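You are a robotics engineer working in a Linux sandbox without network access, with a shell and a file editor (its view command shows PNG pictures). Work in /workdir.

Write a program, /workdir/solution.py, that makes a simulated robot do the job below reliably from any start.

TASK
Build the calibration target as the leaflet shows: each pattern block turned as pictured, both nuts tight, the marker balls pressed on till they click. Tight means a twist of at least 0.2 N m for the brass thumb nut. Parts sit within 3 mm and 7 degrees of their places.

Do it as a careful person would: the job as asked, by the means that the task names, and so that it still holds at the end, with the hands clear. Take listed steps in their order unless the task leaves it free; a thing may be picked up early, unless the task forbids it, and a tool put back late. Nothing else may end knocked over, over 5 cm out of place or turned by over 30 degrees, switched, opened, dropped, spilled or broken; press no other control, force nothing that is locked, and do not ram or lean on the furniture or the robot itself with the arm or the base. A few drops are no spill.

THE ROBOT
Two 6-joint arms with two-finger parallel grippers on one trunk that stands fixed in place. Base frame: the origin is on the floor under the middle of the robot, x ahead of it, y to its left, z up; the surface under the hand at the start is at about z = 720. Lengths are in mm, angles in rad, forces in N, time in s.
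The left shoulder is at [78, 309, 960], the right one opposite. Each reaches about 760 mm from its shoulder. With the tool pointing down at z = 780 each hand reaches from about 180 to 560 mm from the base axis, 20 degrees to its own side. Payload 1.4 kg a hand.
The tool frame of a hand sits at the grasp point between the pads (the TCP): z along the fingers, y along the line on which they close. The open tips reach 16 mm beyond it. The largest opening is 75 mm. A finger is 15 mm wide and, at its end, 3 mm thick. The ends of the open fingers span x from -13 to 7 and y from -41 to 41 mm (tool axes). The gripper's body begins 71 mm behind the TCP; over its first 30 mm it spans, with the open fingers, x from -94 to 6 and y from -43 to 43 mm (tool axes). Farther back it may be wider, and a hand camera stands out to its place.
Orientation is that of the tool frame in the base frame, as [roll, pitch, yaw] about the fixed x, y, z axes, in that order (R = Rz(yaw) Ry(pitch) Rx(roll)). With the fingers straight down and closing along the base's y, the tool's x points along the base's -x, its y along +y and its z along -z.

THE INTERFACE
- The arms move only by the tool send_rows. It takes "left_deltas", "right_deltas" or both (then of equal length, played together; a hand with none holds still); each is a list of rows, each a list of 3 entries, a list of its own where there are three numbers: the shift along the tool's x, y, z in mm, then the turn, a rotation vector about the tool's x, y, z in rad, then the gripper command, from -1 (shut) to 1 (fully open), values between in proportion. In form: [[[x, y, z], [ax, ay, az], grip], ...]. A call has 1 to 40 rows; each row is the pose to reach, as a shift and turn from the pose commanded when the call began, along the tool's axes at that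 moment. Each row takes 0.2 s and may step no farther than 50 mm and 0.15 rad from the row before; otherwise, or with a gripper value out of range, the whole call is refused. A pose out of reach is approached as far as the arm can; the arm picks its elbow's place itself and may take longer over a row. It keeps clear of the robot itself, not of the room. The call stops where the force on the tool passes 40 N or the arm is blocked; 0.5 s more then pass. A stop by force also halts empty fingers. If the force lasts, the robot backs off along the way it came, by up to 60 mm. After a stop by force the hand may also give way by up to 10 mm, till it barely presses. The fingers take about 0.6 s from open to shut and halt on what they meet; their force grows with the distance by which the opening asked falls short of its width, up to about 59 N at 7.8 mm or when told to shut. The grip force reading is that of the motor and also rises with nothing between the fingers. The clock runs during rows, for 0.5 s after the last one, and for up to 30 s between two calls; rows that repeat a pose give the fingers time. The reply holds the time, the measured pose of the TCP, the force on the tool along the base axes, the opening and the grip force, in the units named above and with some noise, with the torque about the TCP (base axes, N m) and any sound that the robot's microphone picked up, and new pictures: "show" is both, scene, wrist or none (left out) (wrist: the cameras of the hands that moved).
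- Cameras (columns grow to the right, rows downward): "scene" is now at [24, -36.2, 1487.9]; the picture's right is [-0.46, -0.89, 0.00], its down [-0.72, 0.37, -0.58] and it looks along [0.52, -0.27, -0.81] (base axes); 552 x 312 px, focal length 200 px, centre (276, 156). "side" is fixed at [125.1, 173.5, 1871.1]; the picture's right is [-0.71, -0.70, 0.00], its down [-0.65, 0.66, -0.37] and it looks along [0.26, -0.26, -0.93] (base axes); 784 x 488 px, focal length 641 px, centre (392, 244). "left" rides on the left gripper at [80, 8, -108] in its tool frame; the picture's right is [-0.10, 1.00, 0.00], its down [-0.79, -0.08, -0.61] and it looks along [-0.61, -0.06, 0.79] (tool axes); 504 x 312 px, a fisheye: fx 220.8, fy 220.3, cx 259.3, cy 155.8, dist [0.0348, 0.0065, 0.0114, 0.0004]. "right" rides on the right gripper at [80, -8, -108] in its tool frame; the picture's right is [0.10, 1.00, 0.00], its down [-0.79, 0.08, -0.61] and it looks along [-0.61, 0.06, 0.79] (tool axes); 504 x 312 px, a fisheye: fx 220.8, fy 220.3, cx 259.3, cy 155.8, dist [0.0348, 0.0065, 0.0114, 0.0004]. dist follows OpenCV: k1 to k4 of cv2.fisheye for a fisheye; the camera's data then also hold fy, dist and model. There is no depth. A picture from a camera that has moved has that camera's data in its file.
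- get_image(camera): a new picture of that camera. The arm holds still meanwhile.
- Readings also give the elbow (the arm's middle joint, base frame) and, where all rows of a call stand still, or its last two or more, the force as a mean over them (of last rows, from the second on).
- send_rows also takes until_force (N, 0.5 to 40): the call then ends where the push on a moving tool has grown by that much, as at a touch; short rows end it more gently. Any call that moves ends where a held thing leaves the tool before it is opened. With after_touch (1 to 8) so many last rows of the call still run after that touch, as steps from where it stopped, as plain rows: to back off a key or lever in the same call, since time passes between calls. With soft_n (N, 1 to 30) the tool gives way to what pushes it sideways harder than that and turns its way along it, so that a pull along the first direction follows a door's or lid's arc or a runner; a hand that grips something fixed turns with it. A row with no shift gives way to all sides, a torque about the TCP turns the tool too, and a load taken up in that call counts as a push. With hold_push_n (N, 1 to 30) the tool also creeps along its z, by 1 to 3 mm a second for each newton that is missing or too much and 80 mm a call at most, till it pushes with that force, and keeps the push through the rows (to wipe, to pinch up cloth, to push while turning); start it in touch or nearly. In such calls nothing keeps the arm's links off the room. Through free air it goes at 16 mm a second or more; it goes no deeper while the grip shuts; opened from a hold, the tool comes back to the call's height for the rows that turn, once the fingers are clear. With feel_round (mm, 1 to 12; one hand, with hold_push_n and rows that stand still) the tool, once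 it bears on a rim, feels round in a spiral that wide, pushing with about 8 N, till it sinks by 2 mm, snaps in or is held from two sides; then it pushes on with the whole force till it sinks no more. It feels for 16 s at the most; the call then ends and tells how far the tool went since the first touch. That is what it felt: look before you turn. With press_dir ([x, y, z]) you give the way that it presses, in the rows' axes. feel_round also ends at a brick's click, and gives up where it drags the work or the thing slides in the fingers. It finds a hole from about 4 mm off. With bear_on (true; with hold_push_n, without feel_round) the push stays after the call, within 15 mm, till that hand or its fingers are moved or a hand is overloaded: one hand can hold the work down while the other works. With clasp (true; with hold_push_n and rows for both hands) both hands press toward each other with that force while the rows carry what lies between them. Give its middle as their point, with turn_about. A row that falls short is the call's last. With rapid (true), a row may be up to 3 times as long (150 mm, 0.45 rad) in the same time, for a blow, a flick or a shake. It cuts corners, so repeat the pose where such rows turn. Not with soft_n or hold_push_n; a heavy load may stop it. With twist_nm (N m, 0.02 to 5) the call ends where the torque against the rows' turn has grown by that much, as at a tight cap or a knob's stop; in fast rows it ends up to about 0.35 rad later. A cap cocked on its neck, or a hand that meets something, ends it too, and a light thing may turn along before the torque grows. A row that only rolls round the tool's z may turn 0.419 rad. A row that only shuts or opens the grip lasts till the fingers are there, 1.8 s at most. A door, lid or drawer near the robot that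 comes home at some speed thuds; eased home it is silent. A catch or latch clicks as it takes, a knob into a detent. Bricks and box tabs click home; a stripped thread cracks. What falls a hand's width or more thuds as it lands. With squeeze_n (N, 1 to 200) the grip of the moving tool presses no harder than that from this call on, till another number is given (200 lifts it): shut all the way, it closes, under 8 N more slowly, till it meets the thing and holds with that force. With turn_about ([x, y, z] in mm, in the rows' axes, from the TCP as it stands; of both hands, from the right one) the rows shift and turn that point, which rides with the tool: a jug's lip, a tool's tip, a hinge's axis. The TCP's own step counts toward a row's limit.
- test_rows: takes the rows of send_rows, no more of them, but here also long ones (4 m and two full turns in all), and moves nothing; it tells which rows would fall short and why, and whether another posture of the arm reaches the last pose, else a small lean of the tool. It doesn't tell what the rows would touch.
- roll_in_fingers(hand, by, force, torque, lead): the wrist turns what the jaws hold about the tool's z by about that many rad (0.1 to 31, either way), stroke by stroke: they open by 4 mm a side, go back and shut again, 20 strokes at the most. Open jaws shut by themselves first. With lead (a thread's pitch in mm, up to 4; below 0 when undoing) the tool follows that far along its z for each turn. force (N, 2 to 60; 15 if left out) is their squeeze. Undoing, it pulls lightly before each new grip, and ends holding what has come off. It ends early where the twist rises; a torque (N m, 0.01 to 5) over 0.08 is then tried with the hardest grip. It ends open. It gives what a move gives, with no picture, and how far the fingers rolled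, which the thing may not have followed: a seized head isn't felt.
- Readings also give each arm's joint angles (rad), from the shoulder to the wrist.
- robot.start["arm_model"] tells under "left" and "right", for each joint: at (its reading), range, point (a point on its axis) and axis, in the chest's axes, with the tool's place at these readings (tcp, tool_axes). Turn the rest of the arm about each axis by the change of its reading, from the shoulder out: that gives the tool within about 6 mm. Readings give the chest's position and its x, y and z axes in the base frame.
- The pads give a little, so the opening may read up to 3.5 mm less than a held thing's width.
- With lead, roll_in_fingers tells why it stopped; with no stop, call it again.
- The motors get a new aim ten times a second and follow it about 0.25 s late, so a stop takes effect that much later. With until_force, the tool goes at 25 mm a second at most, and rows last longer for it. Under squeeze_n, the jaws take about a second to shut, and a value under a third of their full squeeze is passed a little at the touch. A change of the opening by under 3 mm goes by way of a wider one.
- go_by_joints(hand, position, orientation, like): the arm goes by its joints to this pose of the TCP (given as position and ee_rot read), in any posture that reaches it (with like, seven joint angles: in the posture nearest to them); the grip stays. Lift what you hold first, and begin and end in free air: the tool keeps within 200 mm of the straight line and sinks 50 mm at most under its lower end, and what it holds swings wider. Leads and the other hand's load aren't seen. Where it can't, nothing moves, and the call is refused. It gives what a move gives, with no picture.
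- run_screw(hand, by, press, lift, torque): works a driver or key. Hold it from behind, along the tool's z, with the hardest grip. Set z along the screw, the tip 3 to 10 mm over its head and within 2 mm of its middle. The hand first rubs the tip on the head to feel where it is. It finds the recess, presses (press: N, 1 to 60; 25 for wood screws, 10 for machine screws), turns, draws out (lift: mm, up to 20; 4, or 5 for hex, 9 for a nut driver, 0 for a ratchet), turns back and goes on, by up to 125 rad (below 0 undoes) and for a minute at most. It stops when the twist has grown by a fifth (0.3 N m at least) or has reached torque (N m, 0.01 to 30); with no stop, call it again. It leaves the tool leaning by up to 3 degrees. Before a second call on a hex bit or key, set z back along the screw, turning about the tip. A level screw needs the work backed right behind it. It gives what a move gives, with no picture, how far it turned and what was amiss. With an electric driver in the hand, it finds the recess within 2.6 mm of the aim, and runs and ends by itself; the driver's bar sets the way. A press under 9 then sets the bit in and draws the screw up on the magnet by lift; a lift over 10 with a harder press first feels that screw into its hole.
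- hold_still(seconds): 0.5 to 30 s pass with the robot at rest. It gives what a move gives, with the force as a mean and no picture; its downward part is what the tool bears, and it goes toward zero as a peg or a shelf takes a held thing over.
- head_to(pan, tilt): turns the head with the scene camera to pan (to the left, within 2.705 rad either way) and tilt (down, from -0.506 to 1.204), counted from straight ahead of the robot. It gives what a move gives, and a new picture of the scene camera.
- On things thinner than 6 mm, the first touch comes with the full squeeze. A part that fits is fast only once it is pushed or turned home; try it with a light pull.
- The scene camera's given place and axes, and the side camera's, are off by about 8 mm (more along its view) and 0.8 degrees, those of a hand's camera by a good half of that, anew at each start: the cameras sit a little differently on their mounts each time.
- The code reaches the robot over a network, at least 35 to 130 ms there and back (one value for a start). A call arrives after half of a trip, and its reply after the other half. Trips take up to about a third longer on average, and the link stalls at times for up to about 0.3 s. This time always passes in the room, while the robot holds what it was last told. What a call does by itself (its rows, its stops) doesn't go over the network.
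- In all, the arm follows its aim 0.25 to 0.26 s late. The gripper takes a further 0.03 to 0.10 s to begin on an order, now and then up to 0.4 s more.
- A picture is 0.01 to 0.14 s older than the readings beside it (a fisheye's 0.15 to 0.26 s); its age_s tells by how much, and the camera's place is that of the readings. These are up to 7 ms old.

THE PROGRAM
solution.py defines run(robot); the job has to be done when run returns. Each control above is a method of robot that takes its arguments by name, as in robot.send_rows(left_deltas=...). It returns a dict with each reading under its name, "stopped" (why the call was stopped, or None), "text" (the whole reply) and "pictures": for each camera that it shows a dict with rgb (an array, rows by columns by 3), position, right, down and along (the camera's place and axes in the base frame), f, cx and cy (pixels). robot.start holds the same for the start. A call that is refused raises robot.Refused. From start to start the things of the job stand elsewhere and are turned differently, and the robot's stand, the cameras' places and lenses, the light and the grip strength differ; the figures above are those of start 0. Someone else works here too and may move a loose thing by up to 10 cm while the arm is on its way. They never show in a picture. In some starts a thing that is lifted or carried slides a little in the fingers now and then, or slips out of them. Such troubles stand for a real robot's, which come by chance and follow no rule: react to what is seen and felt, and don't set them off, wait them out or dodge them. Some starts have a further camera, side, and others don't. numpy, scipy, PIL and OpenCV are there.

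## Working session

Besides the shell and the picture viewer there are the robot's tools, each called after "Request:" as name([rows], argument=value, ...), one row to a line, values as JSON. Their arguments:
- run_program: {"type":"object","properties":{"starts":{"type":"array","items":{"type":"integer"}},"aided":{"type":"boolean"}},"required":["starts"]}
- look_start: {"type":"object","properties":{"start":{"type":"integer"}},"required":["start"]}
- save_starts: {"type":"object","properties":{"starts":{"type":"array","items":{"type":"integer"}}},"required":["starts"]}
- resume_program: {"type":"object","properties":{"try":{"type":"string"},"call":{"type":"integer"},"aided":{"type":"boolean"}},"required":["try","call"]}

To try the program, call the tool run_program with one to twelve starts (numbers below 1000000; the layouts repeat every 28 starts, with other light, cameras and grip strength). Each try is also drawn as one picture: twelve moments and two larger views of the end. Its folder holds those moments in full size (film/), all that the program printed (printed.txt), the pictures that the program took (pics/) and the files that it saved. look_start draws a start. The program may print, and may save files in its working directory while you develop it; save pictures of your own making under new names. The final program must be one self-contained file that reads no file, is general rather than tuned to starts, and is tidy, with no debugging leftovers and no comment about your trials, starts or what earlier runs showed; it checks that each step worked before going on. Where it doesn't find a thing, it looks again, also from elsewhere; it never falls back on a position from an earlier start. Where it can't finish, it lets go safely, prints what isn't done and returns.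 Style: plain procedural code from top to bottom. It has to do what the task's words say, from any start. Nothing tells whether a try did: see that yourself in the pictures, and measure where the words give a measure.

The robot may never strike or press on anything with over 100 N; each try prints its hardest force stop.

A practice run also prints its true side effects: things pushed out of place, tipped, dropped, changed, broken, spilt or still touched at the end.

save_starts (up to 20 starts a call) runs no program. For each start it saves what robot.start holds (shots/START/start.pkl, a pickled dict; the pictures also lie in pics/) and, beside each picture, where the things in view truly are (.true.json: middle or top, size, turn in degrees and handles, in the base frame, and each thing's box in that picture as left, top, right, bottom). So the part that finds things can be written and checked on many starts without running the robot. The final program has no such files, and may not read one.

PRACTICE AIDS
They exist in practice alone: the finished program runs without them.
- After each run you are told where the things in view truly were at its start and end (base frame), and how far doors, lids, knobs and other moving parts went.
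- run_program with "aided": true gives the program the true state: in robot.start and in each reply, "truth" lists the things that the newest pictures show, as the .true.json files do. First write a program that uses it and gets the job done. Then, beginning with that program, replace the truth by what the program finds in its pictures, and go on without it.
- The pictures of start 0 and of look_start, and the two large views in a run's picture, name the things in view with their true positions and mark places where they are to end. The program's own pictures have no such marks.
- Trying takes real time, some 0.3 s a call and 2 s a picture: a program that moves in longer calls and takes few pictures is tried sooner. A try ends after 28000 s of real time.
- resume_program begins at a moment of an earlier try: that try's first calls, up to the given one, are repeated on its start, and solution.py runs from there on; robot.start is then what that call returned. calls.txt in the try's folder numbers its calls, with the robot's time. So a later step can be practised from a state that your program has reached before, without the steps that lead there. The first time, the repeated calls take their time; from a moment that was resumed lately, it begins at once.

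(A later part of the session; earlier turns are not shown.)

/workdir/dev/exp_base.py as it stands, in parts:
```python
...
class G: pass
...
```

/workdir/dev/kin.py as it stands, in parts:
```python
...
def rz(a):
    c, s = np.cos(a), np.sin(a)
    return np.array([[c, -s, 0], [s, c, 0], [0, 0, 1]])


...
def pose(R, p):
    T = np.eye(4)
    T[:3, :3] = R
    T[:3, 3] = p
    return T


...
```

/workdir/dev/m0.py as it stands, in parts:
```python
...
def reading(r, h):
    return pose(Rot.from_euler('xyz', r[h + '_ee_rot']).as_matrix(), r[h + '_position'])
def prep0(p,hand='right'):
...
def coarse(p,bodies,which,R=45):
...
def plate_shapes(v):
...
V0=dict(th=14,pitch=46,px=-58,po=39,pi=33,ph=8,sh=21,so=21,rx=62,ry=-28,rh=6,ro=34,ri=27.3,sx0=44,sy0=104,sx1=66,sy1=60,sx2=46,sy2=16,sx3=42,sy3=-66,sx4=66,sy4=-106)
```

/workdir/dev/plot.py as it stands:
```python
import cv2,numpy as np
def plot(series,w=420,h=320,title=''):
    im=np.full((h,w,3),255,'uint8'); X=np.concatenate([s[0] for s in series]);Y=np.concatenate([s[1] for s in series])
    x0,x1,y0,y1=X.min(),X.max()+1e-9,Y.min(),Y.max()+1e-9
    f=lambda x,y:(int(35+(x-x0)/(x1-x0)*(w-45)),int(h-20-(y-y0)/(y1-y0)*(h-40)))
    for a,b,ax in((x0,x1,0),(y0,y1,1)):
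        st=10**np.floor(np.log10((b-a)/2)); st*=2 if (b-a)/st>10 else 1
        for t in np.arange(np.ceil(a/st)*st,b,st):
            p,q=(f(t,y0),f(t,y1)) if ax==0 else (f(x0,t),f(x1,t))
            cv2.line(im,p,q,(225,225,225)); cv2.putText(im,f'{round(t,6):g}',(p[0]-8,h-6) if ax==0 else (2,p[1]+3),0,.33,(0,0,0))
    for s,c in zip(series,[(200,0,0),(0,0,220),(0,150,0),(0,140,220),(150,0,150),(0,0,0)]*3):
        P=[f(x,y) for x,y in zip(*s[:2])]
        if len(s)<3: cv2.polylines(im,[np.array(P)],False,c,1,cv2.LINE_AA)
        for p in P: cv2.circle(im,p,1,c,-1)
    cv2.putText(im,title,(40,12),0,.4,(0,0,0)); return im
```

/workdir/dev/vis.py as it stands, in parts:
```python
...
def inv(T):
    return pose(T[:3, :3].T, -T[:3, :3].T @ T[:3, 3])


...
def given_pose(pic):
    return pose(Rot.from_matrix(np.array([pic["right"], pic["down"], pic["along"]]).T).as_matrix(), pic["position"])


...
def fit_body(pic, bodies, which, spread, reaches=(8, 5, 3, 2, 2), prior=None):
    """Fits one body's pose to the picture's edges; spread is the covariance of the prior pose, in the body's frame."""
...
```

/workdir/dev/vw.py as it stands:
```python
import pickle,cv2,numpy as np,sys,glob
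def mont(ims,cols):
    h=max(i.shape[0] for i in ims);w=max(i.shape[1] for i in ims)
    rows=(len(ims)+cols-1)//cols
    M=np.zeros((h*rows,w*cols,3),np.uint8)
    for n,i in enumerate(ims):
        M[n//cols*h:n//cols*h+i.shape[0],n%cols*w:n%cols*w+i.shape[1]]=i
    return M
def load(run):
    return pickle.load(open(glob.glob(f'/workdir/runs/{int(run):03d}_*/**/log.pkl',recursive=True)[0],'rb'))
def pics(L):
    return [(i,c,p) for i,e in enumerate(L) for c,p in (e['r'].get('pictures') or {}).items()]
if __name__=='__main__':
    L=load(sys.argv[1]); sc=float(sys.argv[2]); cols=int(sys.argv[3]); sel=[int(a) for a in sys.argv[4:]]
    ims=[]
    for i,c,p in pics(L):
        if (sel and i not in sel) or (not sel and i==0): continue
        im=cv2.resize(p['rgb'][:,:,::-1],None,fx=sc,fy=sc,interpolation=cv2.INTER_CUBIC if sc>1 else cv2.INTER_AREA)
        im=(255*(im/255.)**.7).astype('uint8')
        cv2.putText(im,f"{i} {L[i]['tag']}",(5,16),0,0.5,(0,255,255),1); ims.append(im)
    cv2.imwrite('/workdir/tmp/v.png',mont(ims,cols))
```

```bash
cd /workdir; ls -l --time-style=full-iso runs/009*/log.pkl runs/010*/log.pkl; cat > dev/t.py <<'E'
exec(open('/workdir/dev/m0.py').read())
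from plot import plot
sh=plate_shapes(V0); P=pose(np.eye(3),[540.7,-100,720]); h='right'
np.set_printoptions(precision=2); ims=[]
for run in (9,10):
  L=load(run); E=None; D={}; print(sum(e['dt'] for e in L))
  Rr=rz(-np.arctan2(192,450))
  for i in range(2,len(L)):
    if not L[i]['r'].get('pictures'): continue
    p=prep0(L[i]['r']['pictures'][h]); G=given_pose(p)
    T=coarse(p,[(inv(G)@P,sh)],0)[0] if E is None else inv(G@E)@P
    f=fit_body(p,[(T,sh)],0,np.diag([20,20,20,.1,.1,.1])**2); C=P@inv(f['T']); E=inv(G)@C
    r=L[i]['r']
    if i==2: M=inv(reading(r,h))@C; c0=L[2]['cmd'][h][:3,3]
    D.setdefault(L[i]['tag'],[]).append([Rr@(x-c0) for x in (L[i]['cmd'][h][:3,3],r[h+'_position'],(C@inv(M))[:3,3])])
  for k,d in D.items():
    d=np.array(d)
    if k[0]=='d': print(run,k,'true-cmd sd',(d[:,2]-d[:,0]).std(0),'mean',(d[:,2]-d[:,0]).mean(0),'true-read sd',(d[:,2]-d[:,1]).std(0))
    elif k!='init':
        t=np.arange(len(d)); e=d-d[0]
        ax={'j3':0,'j4':1}.get(k,2)
        if k=='stepdown': e[:,:,2]=(e[:,:,2]-e[:,:1,2])/4
        ims.append(plot([(t,e[:,2,0]),(t,e[:,2,1]),(t,e[:,2,2]),(t,e[:,0,ax])],w=380,h=260,title=k+' blue rad, red tan, green z, orange cmd'))
cv2.imwrite('tmp/v.png',mont(ims,4))
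E
python3 dev/t.py
```

```text
-rw-r--r-- 1 agent agent 54756404 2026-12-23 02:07:05.195810107 +0000 runs/009_start0/log.pkl
-rw-r--r-- 1 agent agent 54755903 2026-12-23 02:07:03.499810184 +0000 runs/009_start28/log.pkl
189.91989827156067
9 dither1 true-cmd sd [0.69 0.43 1.5 ] mean [-1.03  1.83 -2.44] true-read sd [0.07 0.21 0.09]
9 dither2 true-cmd sd [0.74 0.79 1.25] mean [-0.65  1.08 -1.6 ] true-read sd [0.04 0.5  0.11]
9 down1 true-cmd sd [0.49 1.54 1.19] mean [2.02 1.25 6.2 ] true-read sd [0.08 0.89 0.08]
9 down3 true-cmd sd [0.88 1.71 1.83] mean [2.37 1.13 5.92] true-read sd [0.11 0.81 0.11]ls: cannot access 'runs/010*/log.pkl': No such file or directory
Traceback (most recent call last):
  File "/workdir/dev/t.py", line 6, in <module>
    L=load(run); E=None; D={}; print(sum(e['dt'] for e in L))
  File "/workdir/dev/vw.py", line 10, in load
    return pickle.load(open(glob.glob(f'/workdir/runs/{int(run):03d}_*/**/log.pkl',recursive=True)[0],'rb'))
                            ~~~~~~~~~~~~~~~~~~~~~~~~~~~~~~~~~~~~~~~~~~~~~~~~~~~~~~~~~~~~~~~~~~~~~~^^^
IndexError: list index out of range
```

View /workdir/tmp/v.png

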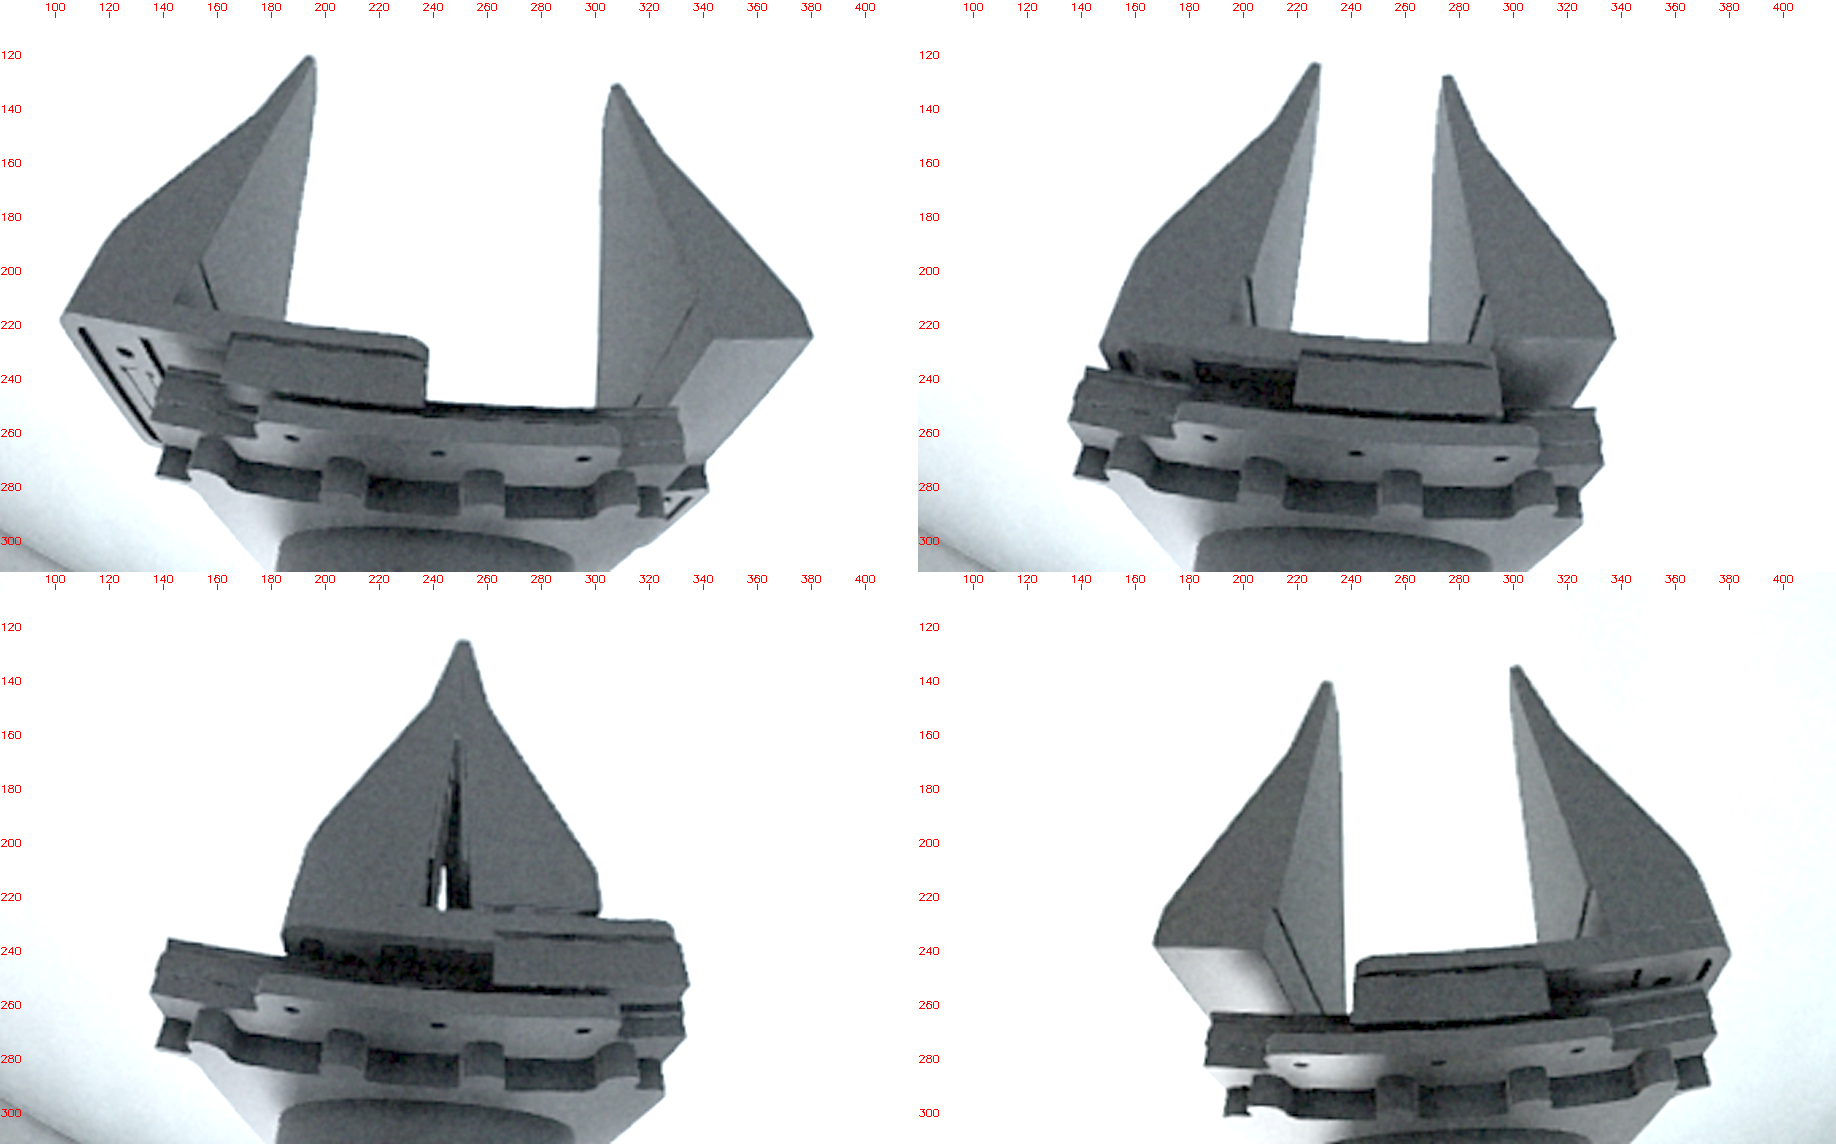

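```bash
cd /workdir; python3 - <<'E'
s=open('dev/vw.py').read()
s=s.replace("""    return pickle.load(open(glob.glob(f'/workdir/runs/{int(run):03d}_*/**/log.pkl',recursive=True)[0],'rb'))""","""    return pickle.load(open(folder(run)+'/log.pkl','rb'))
def folder(run):
    a=str(run).split('_')
    return glob.glob(f'/workdir/runs/{int(a[0]):03d}_'+(f'*start{a[1]}' if len(a)>1 else '*'))[0]""")
open('dev/vw.py','w').write(s)
E
sed -i "s/for run in (9,10)/for run in ('9_0','9_28')/" dev/t.py; rm tmp/v.png; python3 dev/t.py; df -h /workdir | tail -1
```

```text
189.91989827156067
9_0 dither1 true-cmd sd [0.69 0.43 1.5 ] mean [-1.03  1.83 -2.44] true-read sd [0.07 0.21 0.09]
9_0 dither2 true-cmd sd [0.74 0.79 1.25] mean [-0.65  1.08 -1.6 ] true-read sd [0.04 0.5  0.11]
9_0 down1 true-cmd sd [0.49 1.54 1.19] mean [2.02 1.25 6.2 ] true-read sd [0.08 0.89 0.08]
9_0 down3 true-cmd sd [0.88 1.71 1.83] mean [2.37 1.13 5.92] true-read sd [0.11 0.81 0.11]
190.3605878353119
9_28 dither1 true-cmd sd [0.96 0.73 1.7 ] mean [-0.3   1.61 -1.57] true-read sd [0.1  0.44 0.13]
9_28 dither2 true-cmd sd [0.72 0.55 1.64] mean [-0.37  1.17 -1.98] true-read sd [0.11 0.24 0.12]
9_28 down1 true-cmd sd [0.32 1.46 0.59] mean [2.65 1.84 6.37] true-read sd [0.1  0.8  0.05]
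9_28 down3 true-cmd sd [0.69 1.72 1.61] mean [2.43 1.26 5.67] true-read sd [0.14 0.93 0.12]
/dev/vda        252G  2.0G   80G   3% /
```

View /workdir/tmp/v.png

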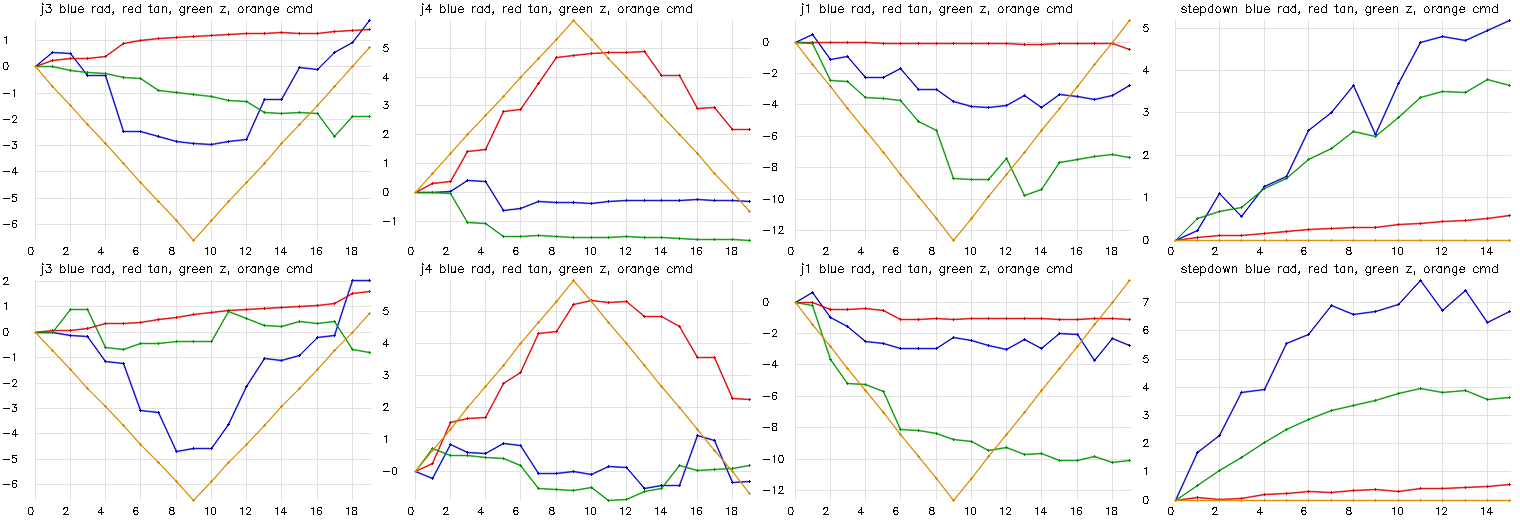

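```bash
cd /workdir && ls && wc -l dev/*.py && cat dev/kin.py
```

```text
dev
pics
runs
shots
solution.py
start0
tmp
   93 dev/ba.py
   49 dev/baf.py
   23 dev/e1.py
   49 dev/exp_base.py
   67 dev/kin.py
   17 dev/kin0.py
   48 dev/m0.py
   15 dev/plot.py
   24 dev/t.py
    6 dev/t2.py
  219 dev/vis.py
   24 dev/vw.py
  634 total
import numpy as np
from scipy.spatial.transform import Rotation as Rot

SIDE = {"left": 1.0, "right": -1.0}
FORE = np.hypot(245.0, 60.0)
FORE_BEND = np.arctan2(60.0, 245.0)
Q_LOW = np.array([-2.55, -1.536, 0.24, -1.536, -1.536, -2.059])
Q_HIGH = np.array([2.55, 2.059, 3.054, 1.536, 1.536, 2.059])


def rx(a):
    c, s = np.cos(a), np.sin(a)
    return np.array([[1, 0, 0], [0, c, -s], [0, s, c]])


def ry(a):
    c, s = np.cos(a), np.sin(a)
    return np.array([[c, 0, s], [0, 1, 0], [-s, 0, c]])


def rz(a):
    c, s = np.cos(a), np.sin(a)
    return np.array([[c, -s, 0], [s, c, 0], [0, 0, 1]])


DOWN = np.diag([-1.0, 1.0, -1.0])


def pose(R, p):
    T = np.eye(4)
    T[:3, :3] = R
    T[:3, 3] = p
    return T


def plain_joints(hand, q):
    """Joint readings as turns about z, y, y, y, x, z of the base axes."""
    s = SIDE[hand]
    return np.array([-s * q[0], q[1], q[3], q[4], s * (q[5] - np.pi / 2), s * q[6]])


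def fk(hand, q):
    pitch = q[1] + q[2] + q[3]
    a = q[1] + q[2] - FORE_BEND
    r = 20 + 264 * np.sin(q[1]) + FORE * np.sin(a) + 74 * np.sin(pitch)
    z = 264 * np.cos(q[1]) + FORE * np.cos(a) + 74 * np.cos(pitch)
    R = rz(q[0]) @ ry(pitch - np.pi) @ rx(q[4]) @ rz(q[5]) @ DOWN
    wrist = np.array([60 + r * np.cos(q[0]), 300 * SIDE[hand] + r * np.sin(q[0]), 960 + z])
    return pose(R, wrist + R @ [44.0, 0, 166.3])


def ik(hand, T):
    """Joint angles for a tool pose, and the length (mm) that the arm has to spare."""
    R = T[:3, :3]
    w = T[:3, 3] - R @ [44.0, 0, 166.3] - [60, 300 * SIDE[hand], 960]
    q0 = np.arctan2(w[1], w[0])
    M = rz(-q0) @ R @ DOWN
    lean = np.arctan2(M[0, 2], M[2, 2])
    q4 = -np.arcsin(np.clip(M[1, 2], -1, 1))
    q5 = np.arctan2(M[1, 0], M[1, 1])
    r = np.hypot(w[0], w[1]) - 20 + 74 * np.sin(lean)
    z = w[2] + 74 * np.cos(lean)
    d = np.hypot(r, z)
    bend = np.arccos(np.clip((d * d - 264 ** 2 - FORE ** 2) / (2 * 264 * FORE), -1, 1))
    q1 = np.arctan2(r, z) - np.arctan2(FORE * np.sin(bend), 264 + FORE * np.cos(bend))
    q2 = bend + FORE_BEND
    return np.array([q0, q1, q2, lean + np.pi - q1 - q2, q4, q5]), 264 + FORE - d
```

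```bash
cd /workdir && cat dev/vis.py dev/exp_base.py dev/vw.py
```

```text
import cv2

COLOURS = {
    "table": (125, 128, 130), "plate": (125, 128, 130), "black": (28, 28, 30), "steel": (190, 190, 195),
    "white": (190, 192, 192), "green": (25, 110, 60), "orange": (185, 90, 30), "purple": (115, 70, 165),
    "yellow": (175, 145, 25), "brass": (140, 105, 30), "lime": (125, 165, 35), "wood": (150, 110, 65),
    "red": (140, 30, 30), "blue": (30, 65, 145), "pearl": (175, 177, 177),
}
NAMES = list(COLOURS)
PALETTE = np.array([COLOURS[n] for n in NAMES], float)


def inv(T):
    return pose(T[:3, :3].T, -T[:3, :3].T @ T[:3, 3])


def apply(T, P):
    return np.asarray(P, float) @ T[:3, :3].T + T[:3, 3]


def twist(v):
    return pose(Rot.from_rotvec(v[3:]).as_matrix(), v[:3])


def untwist(T):
    return np.r_[T[:3, 3], Rot.from_matrix(T[:3, :3]).as_rotvec()]


def given_pose(pic):
    return pose(Rot.from_matrix(np.array([pic["right"], pic["down"], pic["along"]]).T).as_matrix(), pic["position"])


def project(pic, P):
    """Pixels of points that are given in the camera's frame."""
    x, y, z = P[..., 0], P[..., 1], P[..., 2]
    if "dist" in pic:
        r = np.maximum(np.hypot(x, y), 1e-9)
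        a = np.minimum(np.arctan2(r, z), 1.5)
        k, b = pic["dist"], a * a
        s = a * (1 + b * (k[0] + b * (k[1] + b * (k[2] + b * k[3])))) / r
    else:
        s = 1 / np.maximum(z, 1e-3)
    return np.stack([pic["cx"] + pic["f"] * x * s, pic["cy"] + pic.get("fy", pic["f"]) * y * s], -1) - PIXEL_SHIFT


def rays(pic, uv):
    """Unit rays through pixels, in the camera's frame."""
    uv = np.asarray(uv, float) + PIXEL_SHIFT
    x, y = (uv[..., 0] - pic["cx"]) / pic["f"], (uv[..., 1] - pic["cy"]) / pic.get("fy", pic["f"])
    r = np.maximum(np.hypot(x, y), 1e-9)
    if "dist" in pic:
        k, g = pic["dist"], np.linspace(0, 1.5, 600)
        a = np.interp(r, g * (1 + k[0] * g ** 2 + k[1] * g ** 4 + k[2] * g ** 6 + k[3] * g ** 8), g)
    else:
        a = np.arctan(r)
    return np.stack([x / r * np.sin(a), y / r * np.sin(a), np.cos(a)], -1)

PIXEL_SHIFT = 0.5


def sample(image, uv):
    shape = uv.shape[:-1]
    flat = uv.reshape(-1, 2).astype(np.float32)
    n = len(flat)
    flat = np.concatenate([flat, np.zeros((-n % 512 + 512, 2), np.float32)]).reshape(-1, 512, 2)
    out = cv2.remap(image, flat, None, cv2.INTER_LINEAR, borderMode=cv2.BORDER_REPLICATE)
    return out.reshape((-1,) + image.shape[2:])[:n].reshape(shape + image.shape[2:])


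def box(colour, x, y, z0, z1, dx, dy):
    return ("box", NAMES.index(colour), np.array([x, y, (z0 + z1) / 2]), np.array([dx, dy, z1 - z0]) / 2)


def tube(colour, x, y, z0, z1, outer, inner=0.0):
    return ("tube", NAMES.index(colour), np.array([x, y, (z0 + z1) / 2]), np.array([outer, inner, z1 - z0]) / 2)


def ball(colour, x, y, z, diameter):
    return ("ball", NAMES.index(colour), np.array([x, y, z], float), np.full(3, diameter / 2))


def hit(shape, eye, d):
    """Distance along each ray to a shape; inf for a miss."""
    kind, _, centre, h = shape
    o = eye - centre
    d = np.where(np.abs(d) < 1e-9, 1e-9, d)
    if kind == "ball":
        b = d @ o
        q = b * b - o @ o + h[0] ** 2
        return np.where((q > 0) & (b < 0), -b - np.sqrt(np.abs(q)), np.inf)
    if kind == "box":
        middle, half = -o / d, h / np.abs(d)
        near, far = (middle - half).max(1), (middle + half).min(1)
        return np.where((near < far) & (near > 0), near, np.inf)
    a = d[:, 0] ** 2 + d[:, 1] ** 2
    middle = -(d[:, :2] @ o[:2]) / a
    q = middle ** 2 - (o[:2] @ o[:2] - h[0] ** 2) / a
    near = np.maximum(middle - np.sqrt(np.abs(q)), -o[2] / d[:, 2] - h[2] / np.abs(d[:, 2]))
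    far = np.minimum(middle + np.sqrt(np.abs(q)), -o[2] / d[:, 2] + h[2] / np.abs(d[:, 2]))
    bore = np.sqrt(np.maximum(q - (h[0] ** 2 - h[1] ** 2) / a, 0))
    near = np.where(np.abs(near - middle) < bore, middle + bore, near)
    return np.where((q > 0) & (near < far) & (near > 0), near, np.inf)


def cast(bodies, d):
    """Distance, colour and body that each ray meets first. Bodies are (pose in the camera's frame, shapes)."""
    depth, colour, owner = np.full(len(d), np.inf), np.zeros(len(d), int), np.full(len(d), -1)
    for n, (T, shapes) in enumerate(bodies):
        eye, local = inv(T)[:3, 3], d @ T[:3, :3]
        for shape in shapes:
            to = shape[2] - eye
            near = np.flatnonzero(local @ to > np.sqrt(max(to @ to - shape[3] @ shape[3], 0)) - 1e-6) \
                if to @ to > shape[3] @ shape[3] else np.arange(len(d))
            if len(near):
                t = hit(shape, eye, local[near])
                first = t < depth[near]
                depth[near[first]], colour[near[first]], owner[near[first]] = t[first], shape[1], n
    return depth, colour, owner


def shape_edges(shape, eye, focal):
    """Points about two pixels apart along a shape's edges and outlines, with their tangents."""
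    kind, _, centre, h = shape
    o = eye - centre
    step = 2.0 * np.linalg.norm(o) / focal
    X, Y, Z = np.eye(3)
    lines, circles = [], []
    if kind == "box":
        for i, j, k in ((0, 1, 2), (1, 2, 0), (2, 0, 1)):
            e = np.eye(3)
            lines += [(e[j] * h[j] * a + e[k] * h[k] * b, e[i], h[i]) for a in (-1, 1) for b in (-1, 1)
                      if h[2] > 0.5 or (e[j] * a + e[k] * b)[2] > 0]
    elif kind == "tube":
        circles = [(Z * z, X, Y, r) for z in (-h[2], h[2]) for r in h[:2] if r > 0]
        spread = np.arccos(min(1.0, h[0] / max(np.hypot(o[0], o[1]), 1e-6)))
        lines = [(rz(np.arctan2(o[1], o[0]) + s * spread) @ X * h[0], Z, h[2]) for s in (-1, 1)]
    else:
        u = np.cross(o, [0.01, 0.02, 1.0])
        v = np.cross(o, u)
        share = h[0] ** 2 / (o @ o)
        circles = [(o * share, u / np.linalg.norm(u), v / np.linalg.norm(v), h[0] * np.sqrt(max(1 - share, 0)))]
    points, tangents = [], []
    for middle, along, half in lines:
        n = int(2 * half / step)
        points.append(middle + np.outer((np.arange(n) - (n - 1) / 2) * step, along))
        tangents.append(np.tile(along, (n, 1)))
    for middle, u, v, r in circles:
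        a = np.linspace(0, 2 * np.pi, max(8, int(2 * np.pi * r / step)), endpoint=False)[:, None]
        points.append(middle + r * (np.cos(a) * u + np.sin(a) * v))
        tangents.append(np.cos(a) * v - np.sin(a) * u)
    return centre + np.concatenate(points), np.concatenate(tangents)


def visible_edges(pic, bodies, which):
    """The edge points of one body that show in the picture: places, image normals and the colours on both sides."""
    T, shapes = bodies[which]
    parts = [shape_edges(s, inv(T)[:3, 3], pic["f"]) for s in shapes]
    P, tangent = np.concatenate([p for p, _ in parts]), np.concatenate([t for _, t in parts])
    index = np.concatenate([np.full(len(p), n) for n, (p, _) in enumerate(parts)])
    uv = project(pic, apply(T, P))
    keep = sample(pic["free"], uv) > 0.99
    P, tangent, uv, index = P[keep], tangent[keep], uv[keep], index[keep]
    along = project(pic, apply(T, P + 0.05 * tangent)) - uv
    normal = along[:, ::-1] * [1, -1] / np.maximum(np.linalg.norm(along, axis=1, keepdims=True), 1e-9)
    probes = uv + np.array([-1.6, -0.15, 0.15, 1.6])[:, None, None] * normal
    depth, colour, _ = (a.reshape(4, -1) for a in cast(bodies, rays(pic, probes.reshape(-1, 2))))
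    keep = (colour[0] == colour[1]) & (colour[2] == colour[3]) & (np.maximum(colour[1], colour[2]) > 1) \
        & (colour[1] != colour[2]) & (depth[1:3].min(0) > np.linalg.norm(apply(T, P), axis=1) - 3)
    return dict(P=P[keep], normal=normal[keep], behind=colour[1, keep], ahead=colour[2, keep], shape=index[keep])


def find_edges(pic, uv, edges, reach):
    """Offset along each normal to the best matching colour step, and how far that step can be trusted."""
    t = np.arange(-reach - 1.0, reach + 1.01, 0.5)
    profile = sample(pic["image"], uv[:, None] + t[:, None] * edges["normal"][:, None])
    change = PALETTE[edges["ahead"]] - PALETTE[edges["behind"]]
    axis = change - 0.75 * change.mean(1, keepdims=True)
    level = np.einsum("ntc,nc->nt", profile, axis / np.sum(axis * change, 1, keepdims=True))
    slope = level[:, 4:] - level[:, :-4] + level[:, 3:-1] - level[:, 1:-3]
    t = t[2:-2]
    peak = (slope[:, 1:-1] >= slope[:, :-2]) & (slope[:, 1:-1] > slope[:, 2:])
    score = np.where(peak, slope[:, 1:-1], 0) * (1 - 0.5 * (t[1:-1] / reach) ** 2)
    k, n = score.argmax(1) + 1, np.arange(len(uv))
    a, b, c = slope[n, k - 1], slope[n, k], slope[n, k + 1]
    offset = t[k] + 0.25 * np.clip((a - c) / np.minimum(a - 2 * b + c, -1e-9), -1, 1)
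    return offset, np.where(score.max(1) > 0, np.clip((b - 0.15) / 0.35, 0, 1), 0)


def edge_jacobian(pic, T, edges):
    """Pixels of the edge points, and their motion along the normals for a small twist in the body's frame."""
    Q = apply(T, edges["P"])
    uv = project(pic, Q)
    g = np.stack([np.sum((project(pic, Q + 0.01 * T[:3, k]) - uv) * edges["normal"], 1) for k in range(3)], 1) / 0.01
    return uv, np.c_[g, np.cross(edges["P"], g)]


def fit_body(pic, bodies, which, spread, reaches=(8, 5, 3, 2, 2), prior=None):
    """Fits one body's pose to the picture's edges; spread is the covariance of the prior pose, in the body's frame."""
    bodies = list(bodies)
    T, shapes = bodies[which]
    prior = T if prior is None else prior
    stiff = np.linalg.inv(spread)
    for reach in reaches:
        bodies[which] = (T, shapes)
        edges = visible_edges(pic, bodies, which)
        if len(edges["P"]) < 6:
            return dict(T=T, info=np.zeros((6, 6)), share=0.0, count=0, rms=9.0)
        uv, J = edge_jacobian(pic, T, edges)
        offset, trust = find_edges(pic, uv, edges, reach)
        back, step = untwist(inv(T) @ prior), np.zeros(6)
        for scale in (reach, reach / 2, reach / 3, reach / 4):
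            w = trust / (1 + ((offset - J @ step) / scale) ** 2) ** 2 / (0.3 * reach) ** 2
            info = J.T @ (J * w[:, None])
            step = np.linalg.solve(info + stiff, J.T @ (w * offset) + stiff @ back)
        T = T @ twist(step)
    miss = offset - J @ step
    good = (trust > 0.3) & (np.abs(miss) < 0.8)
    return dict(T=T, info=info, share=good.mean(), count=int(good.sum()), rms=np.sqrt(np.mean(miss[good] ** 2)) if good.any() else 9.0,
                edges=edges, good=good, miss=miss, uv=uv + offset[:, None] * edges["normal"])
import pickle, time, os, sys
np.set_printoptions(precision=2, suppress=True, linewidth=200)
LOG = []
class G: pass
def reading(r, h):
    return pose(Rot.from_euler('xyz', r[h + '_ee_rot']).as_matrix(), r[h + '_position'])
def call(name, tag='', **kw):
    t = time.time()
    r = getattr(G.robot, name)(**kw)
    if 'left_position' in r: G.last = r
    LOG.append(dict(name=name, tag=tag, kw=kw, r=r, cmd={h: G.cmd[h].copy() for h in G.cmd}, dt=time.time() - t))
    return r
def begin(robot):
    G.robot = robot; G.last = robot.start
    G.cmd = {h: reading(robot.start, h) for h in SIDE}
    G.grip = {h: 1.0 for h in SIDE}
    LOG.append(dict(name='start', tag='', kw={}, r=robot.start, cmd={h: G.cmd[h].copy() for h in G.cmd}, dt=0))
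def save():
    pickle.dump(LOG, open('log.pkl', 'wb'))
def move(h, T, step=40, turn=0.13, grip=None, hold=0, tag='', quiet=False, **kw):
    if grip is not None: G.grip[h] = grip
    D = np.linalg.inv(G.cmd[h]) @ T
    v = Rot.from_matrix(D[:3, :3]).as_rotvec()
    n = int(max(1, np.ceil(np.linalg.norm(D[:3, 3]) / step), np.ceil(np.linalg.norm(v) / turn)))
    rows = [[(D[:3, 3] * k / n).tolist(), (v * k / n).tolist(), G.grip[h]] for k in range(1, n + 1)]
    rows += [rows[-1]] * hold
    G.cmd[h] = T.copy()
    r = call('send_rows', tag=tag, **{h + '_deltas': rows}, **kw)
    M = reading(r, h)
    if not quiet: print(tag, h, 't', r['clock'], 'cmd', T[:3, 3], 'err', M[:3, 3] - T[:3, 3], np.degrees(Rot.from_matrix(M[:3, :3] @ T[:3, :3].T).as_rotvec()), 'F', r[h + '_wrist_force'], 'gap', r[h+'_finger_gap'], r['stopped'])
    return r
def radial(h, p, tilt, yaw=0):
    a = np.arctan2(p[1] - 300 * SIDE[h], p[0] - 60)
    return pose(rz(a + np.radians(yaw)) @ ry(-np.radians(tilt)) @ DOWN, p)
def at(p, tilt, yaw=0):
    return pose(rz(np.radians(yaw)) @ ry(-np.radians(tilt)) @ DOWN, p)
def run(robot):
    begin(robot)
    try:
        main()
    finally:
        save()
def path(h, Ts, tag='', **kw):
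    rows = []
    for T in Ts:
        D = np.linalg.inv(G.cmd[h]) @ T
        rows.append([D[:3, 3].tolist(), Rot.from_matrix(D[:3, :3]).as_rotvec().tolist(), G.grip[h]])
    G.cmd[h] = Ts[-1].copy()
    return call('send_rows', tag=tag, **{h + '_deltas': rows}, **kw)
import pickle,cv2,numpy as np,sys,glob
def mont(ims,cols):
    h=max(i.shape[0] for i in ims);w=max(i.shape[1] for i in ims)
    rows=(len(ims)+cols-1)//cols
    M=np.zeros((h*rows,w*cols,3),np.uint8)
    for n,i in enumerate(ims):
        M[n//cols*h:n//cols*h+i.shape[0],n%cols*w:n%cols*w+i.shape[1]]=i
    return M
def load(run):
    return pickle.load(open(folder(run)+'/log.pkl','rb'))
def folder(run):
    a=str(run).split('_')
    return glob.glob(f'/workdir/runs/{int(a[0]):03d}_'+(f'*start{a[1]}' if len(a)>1 else '*'))[0]
def pics(L):
    return [(i,c,p) for i,e in enumerate(L) for c,p in (e['r'].get('pictures') or {}).items()]
if __name__=='__main__':
    L=load(sys.argv[1]); sc=float(sys.argv[2]); cols=int(sys.argv[3]); sel=[int(a) for a in sys.argv[4:]]
    ims=[]
    for i,c,p in pics(L):
        if (sel and i not in sel) or (not sel and i==0): continue
        im=cv2.resize(p['rgb'][:,:,::-1],None,fx=sc,fy=sc,interpolation=cv2.INTER_CUBIC if sc>1 else cv2.INTER_AREA)
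        im=(255*(im/255.)**.7).astype('uint8')
        cv2.putText(im,f"{i} {L[i]['tag']}",(5,16),0,0.5,(0,255,255),1); ims.append(im)
    cv2.imwrite('/workdir/tmp/v.png',mont(ims,cols))
```

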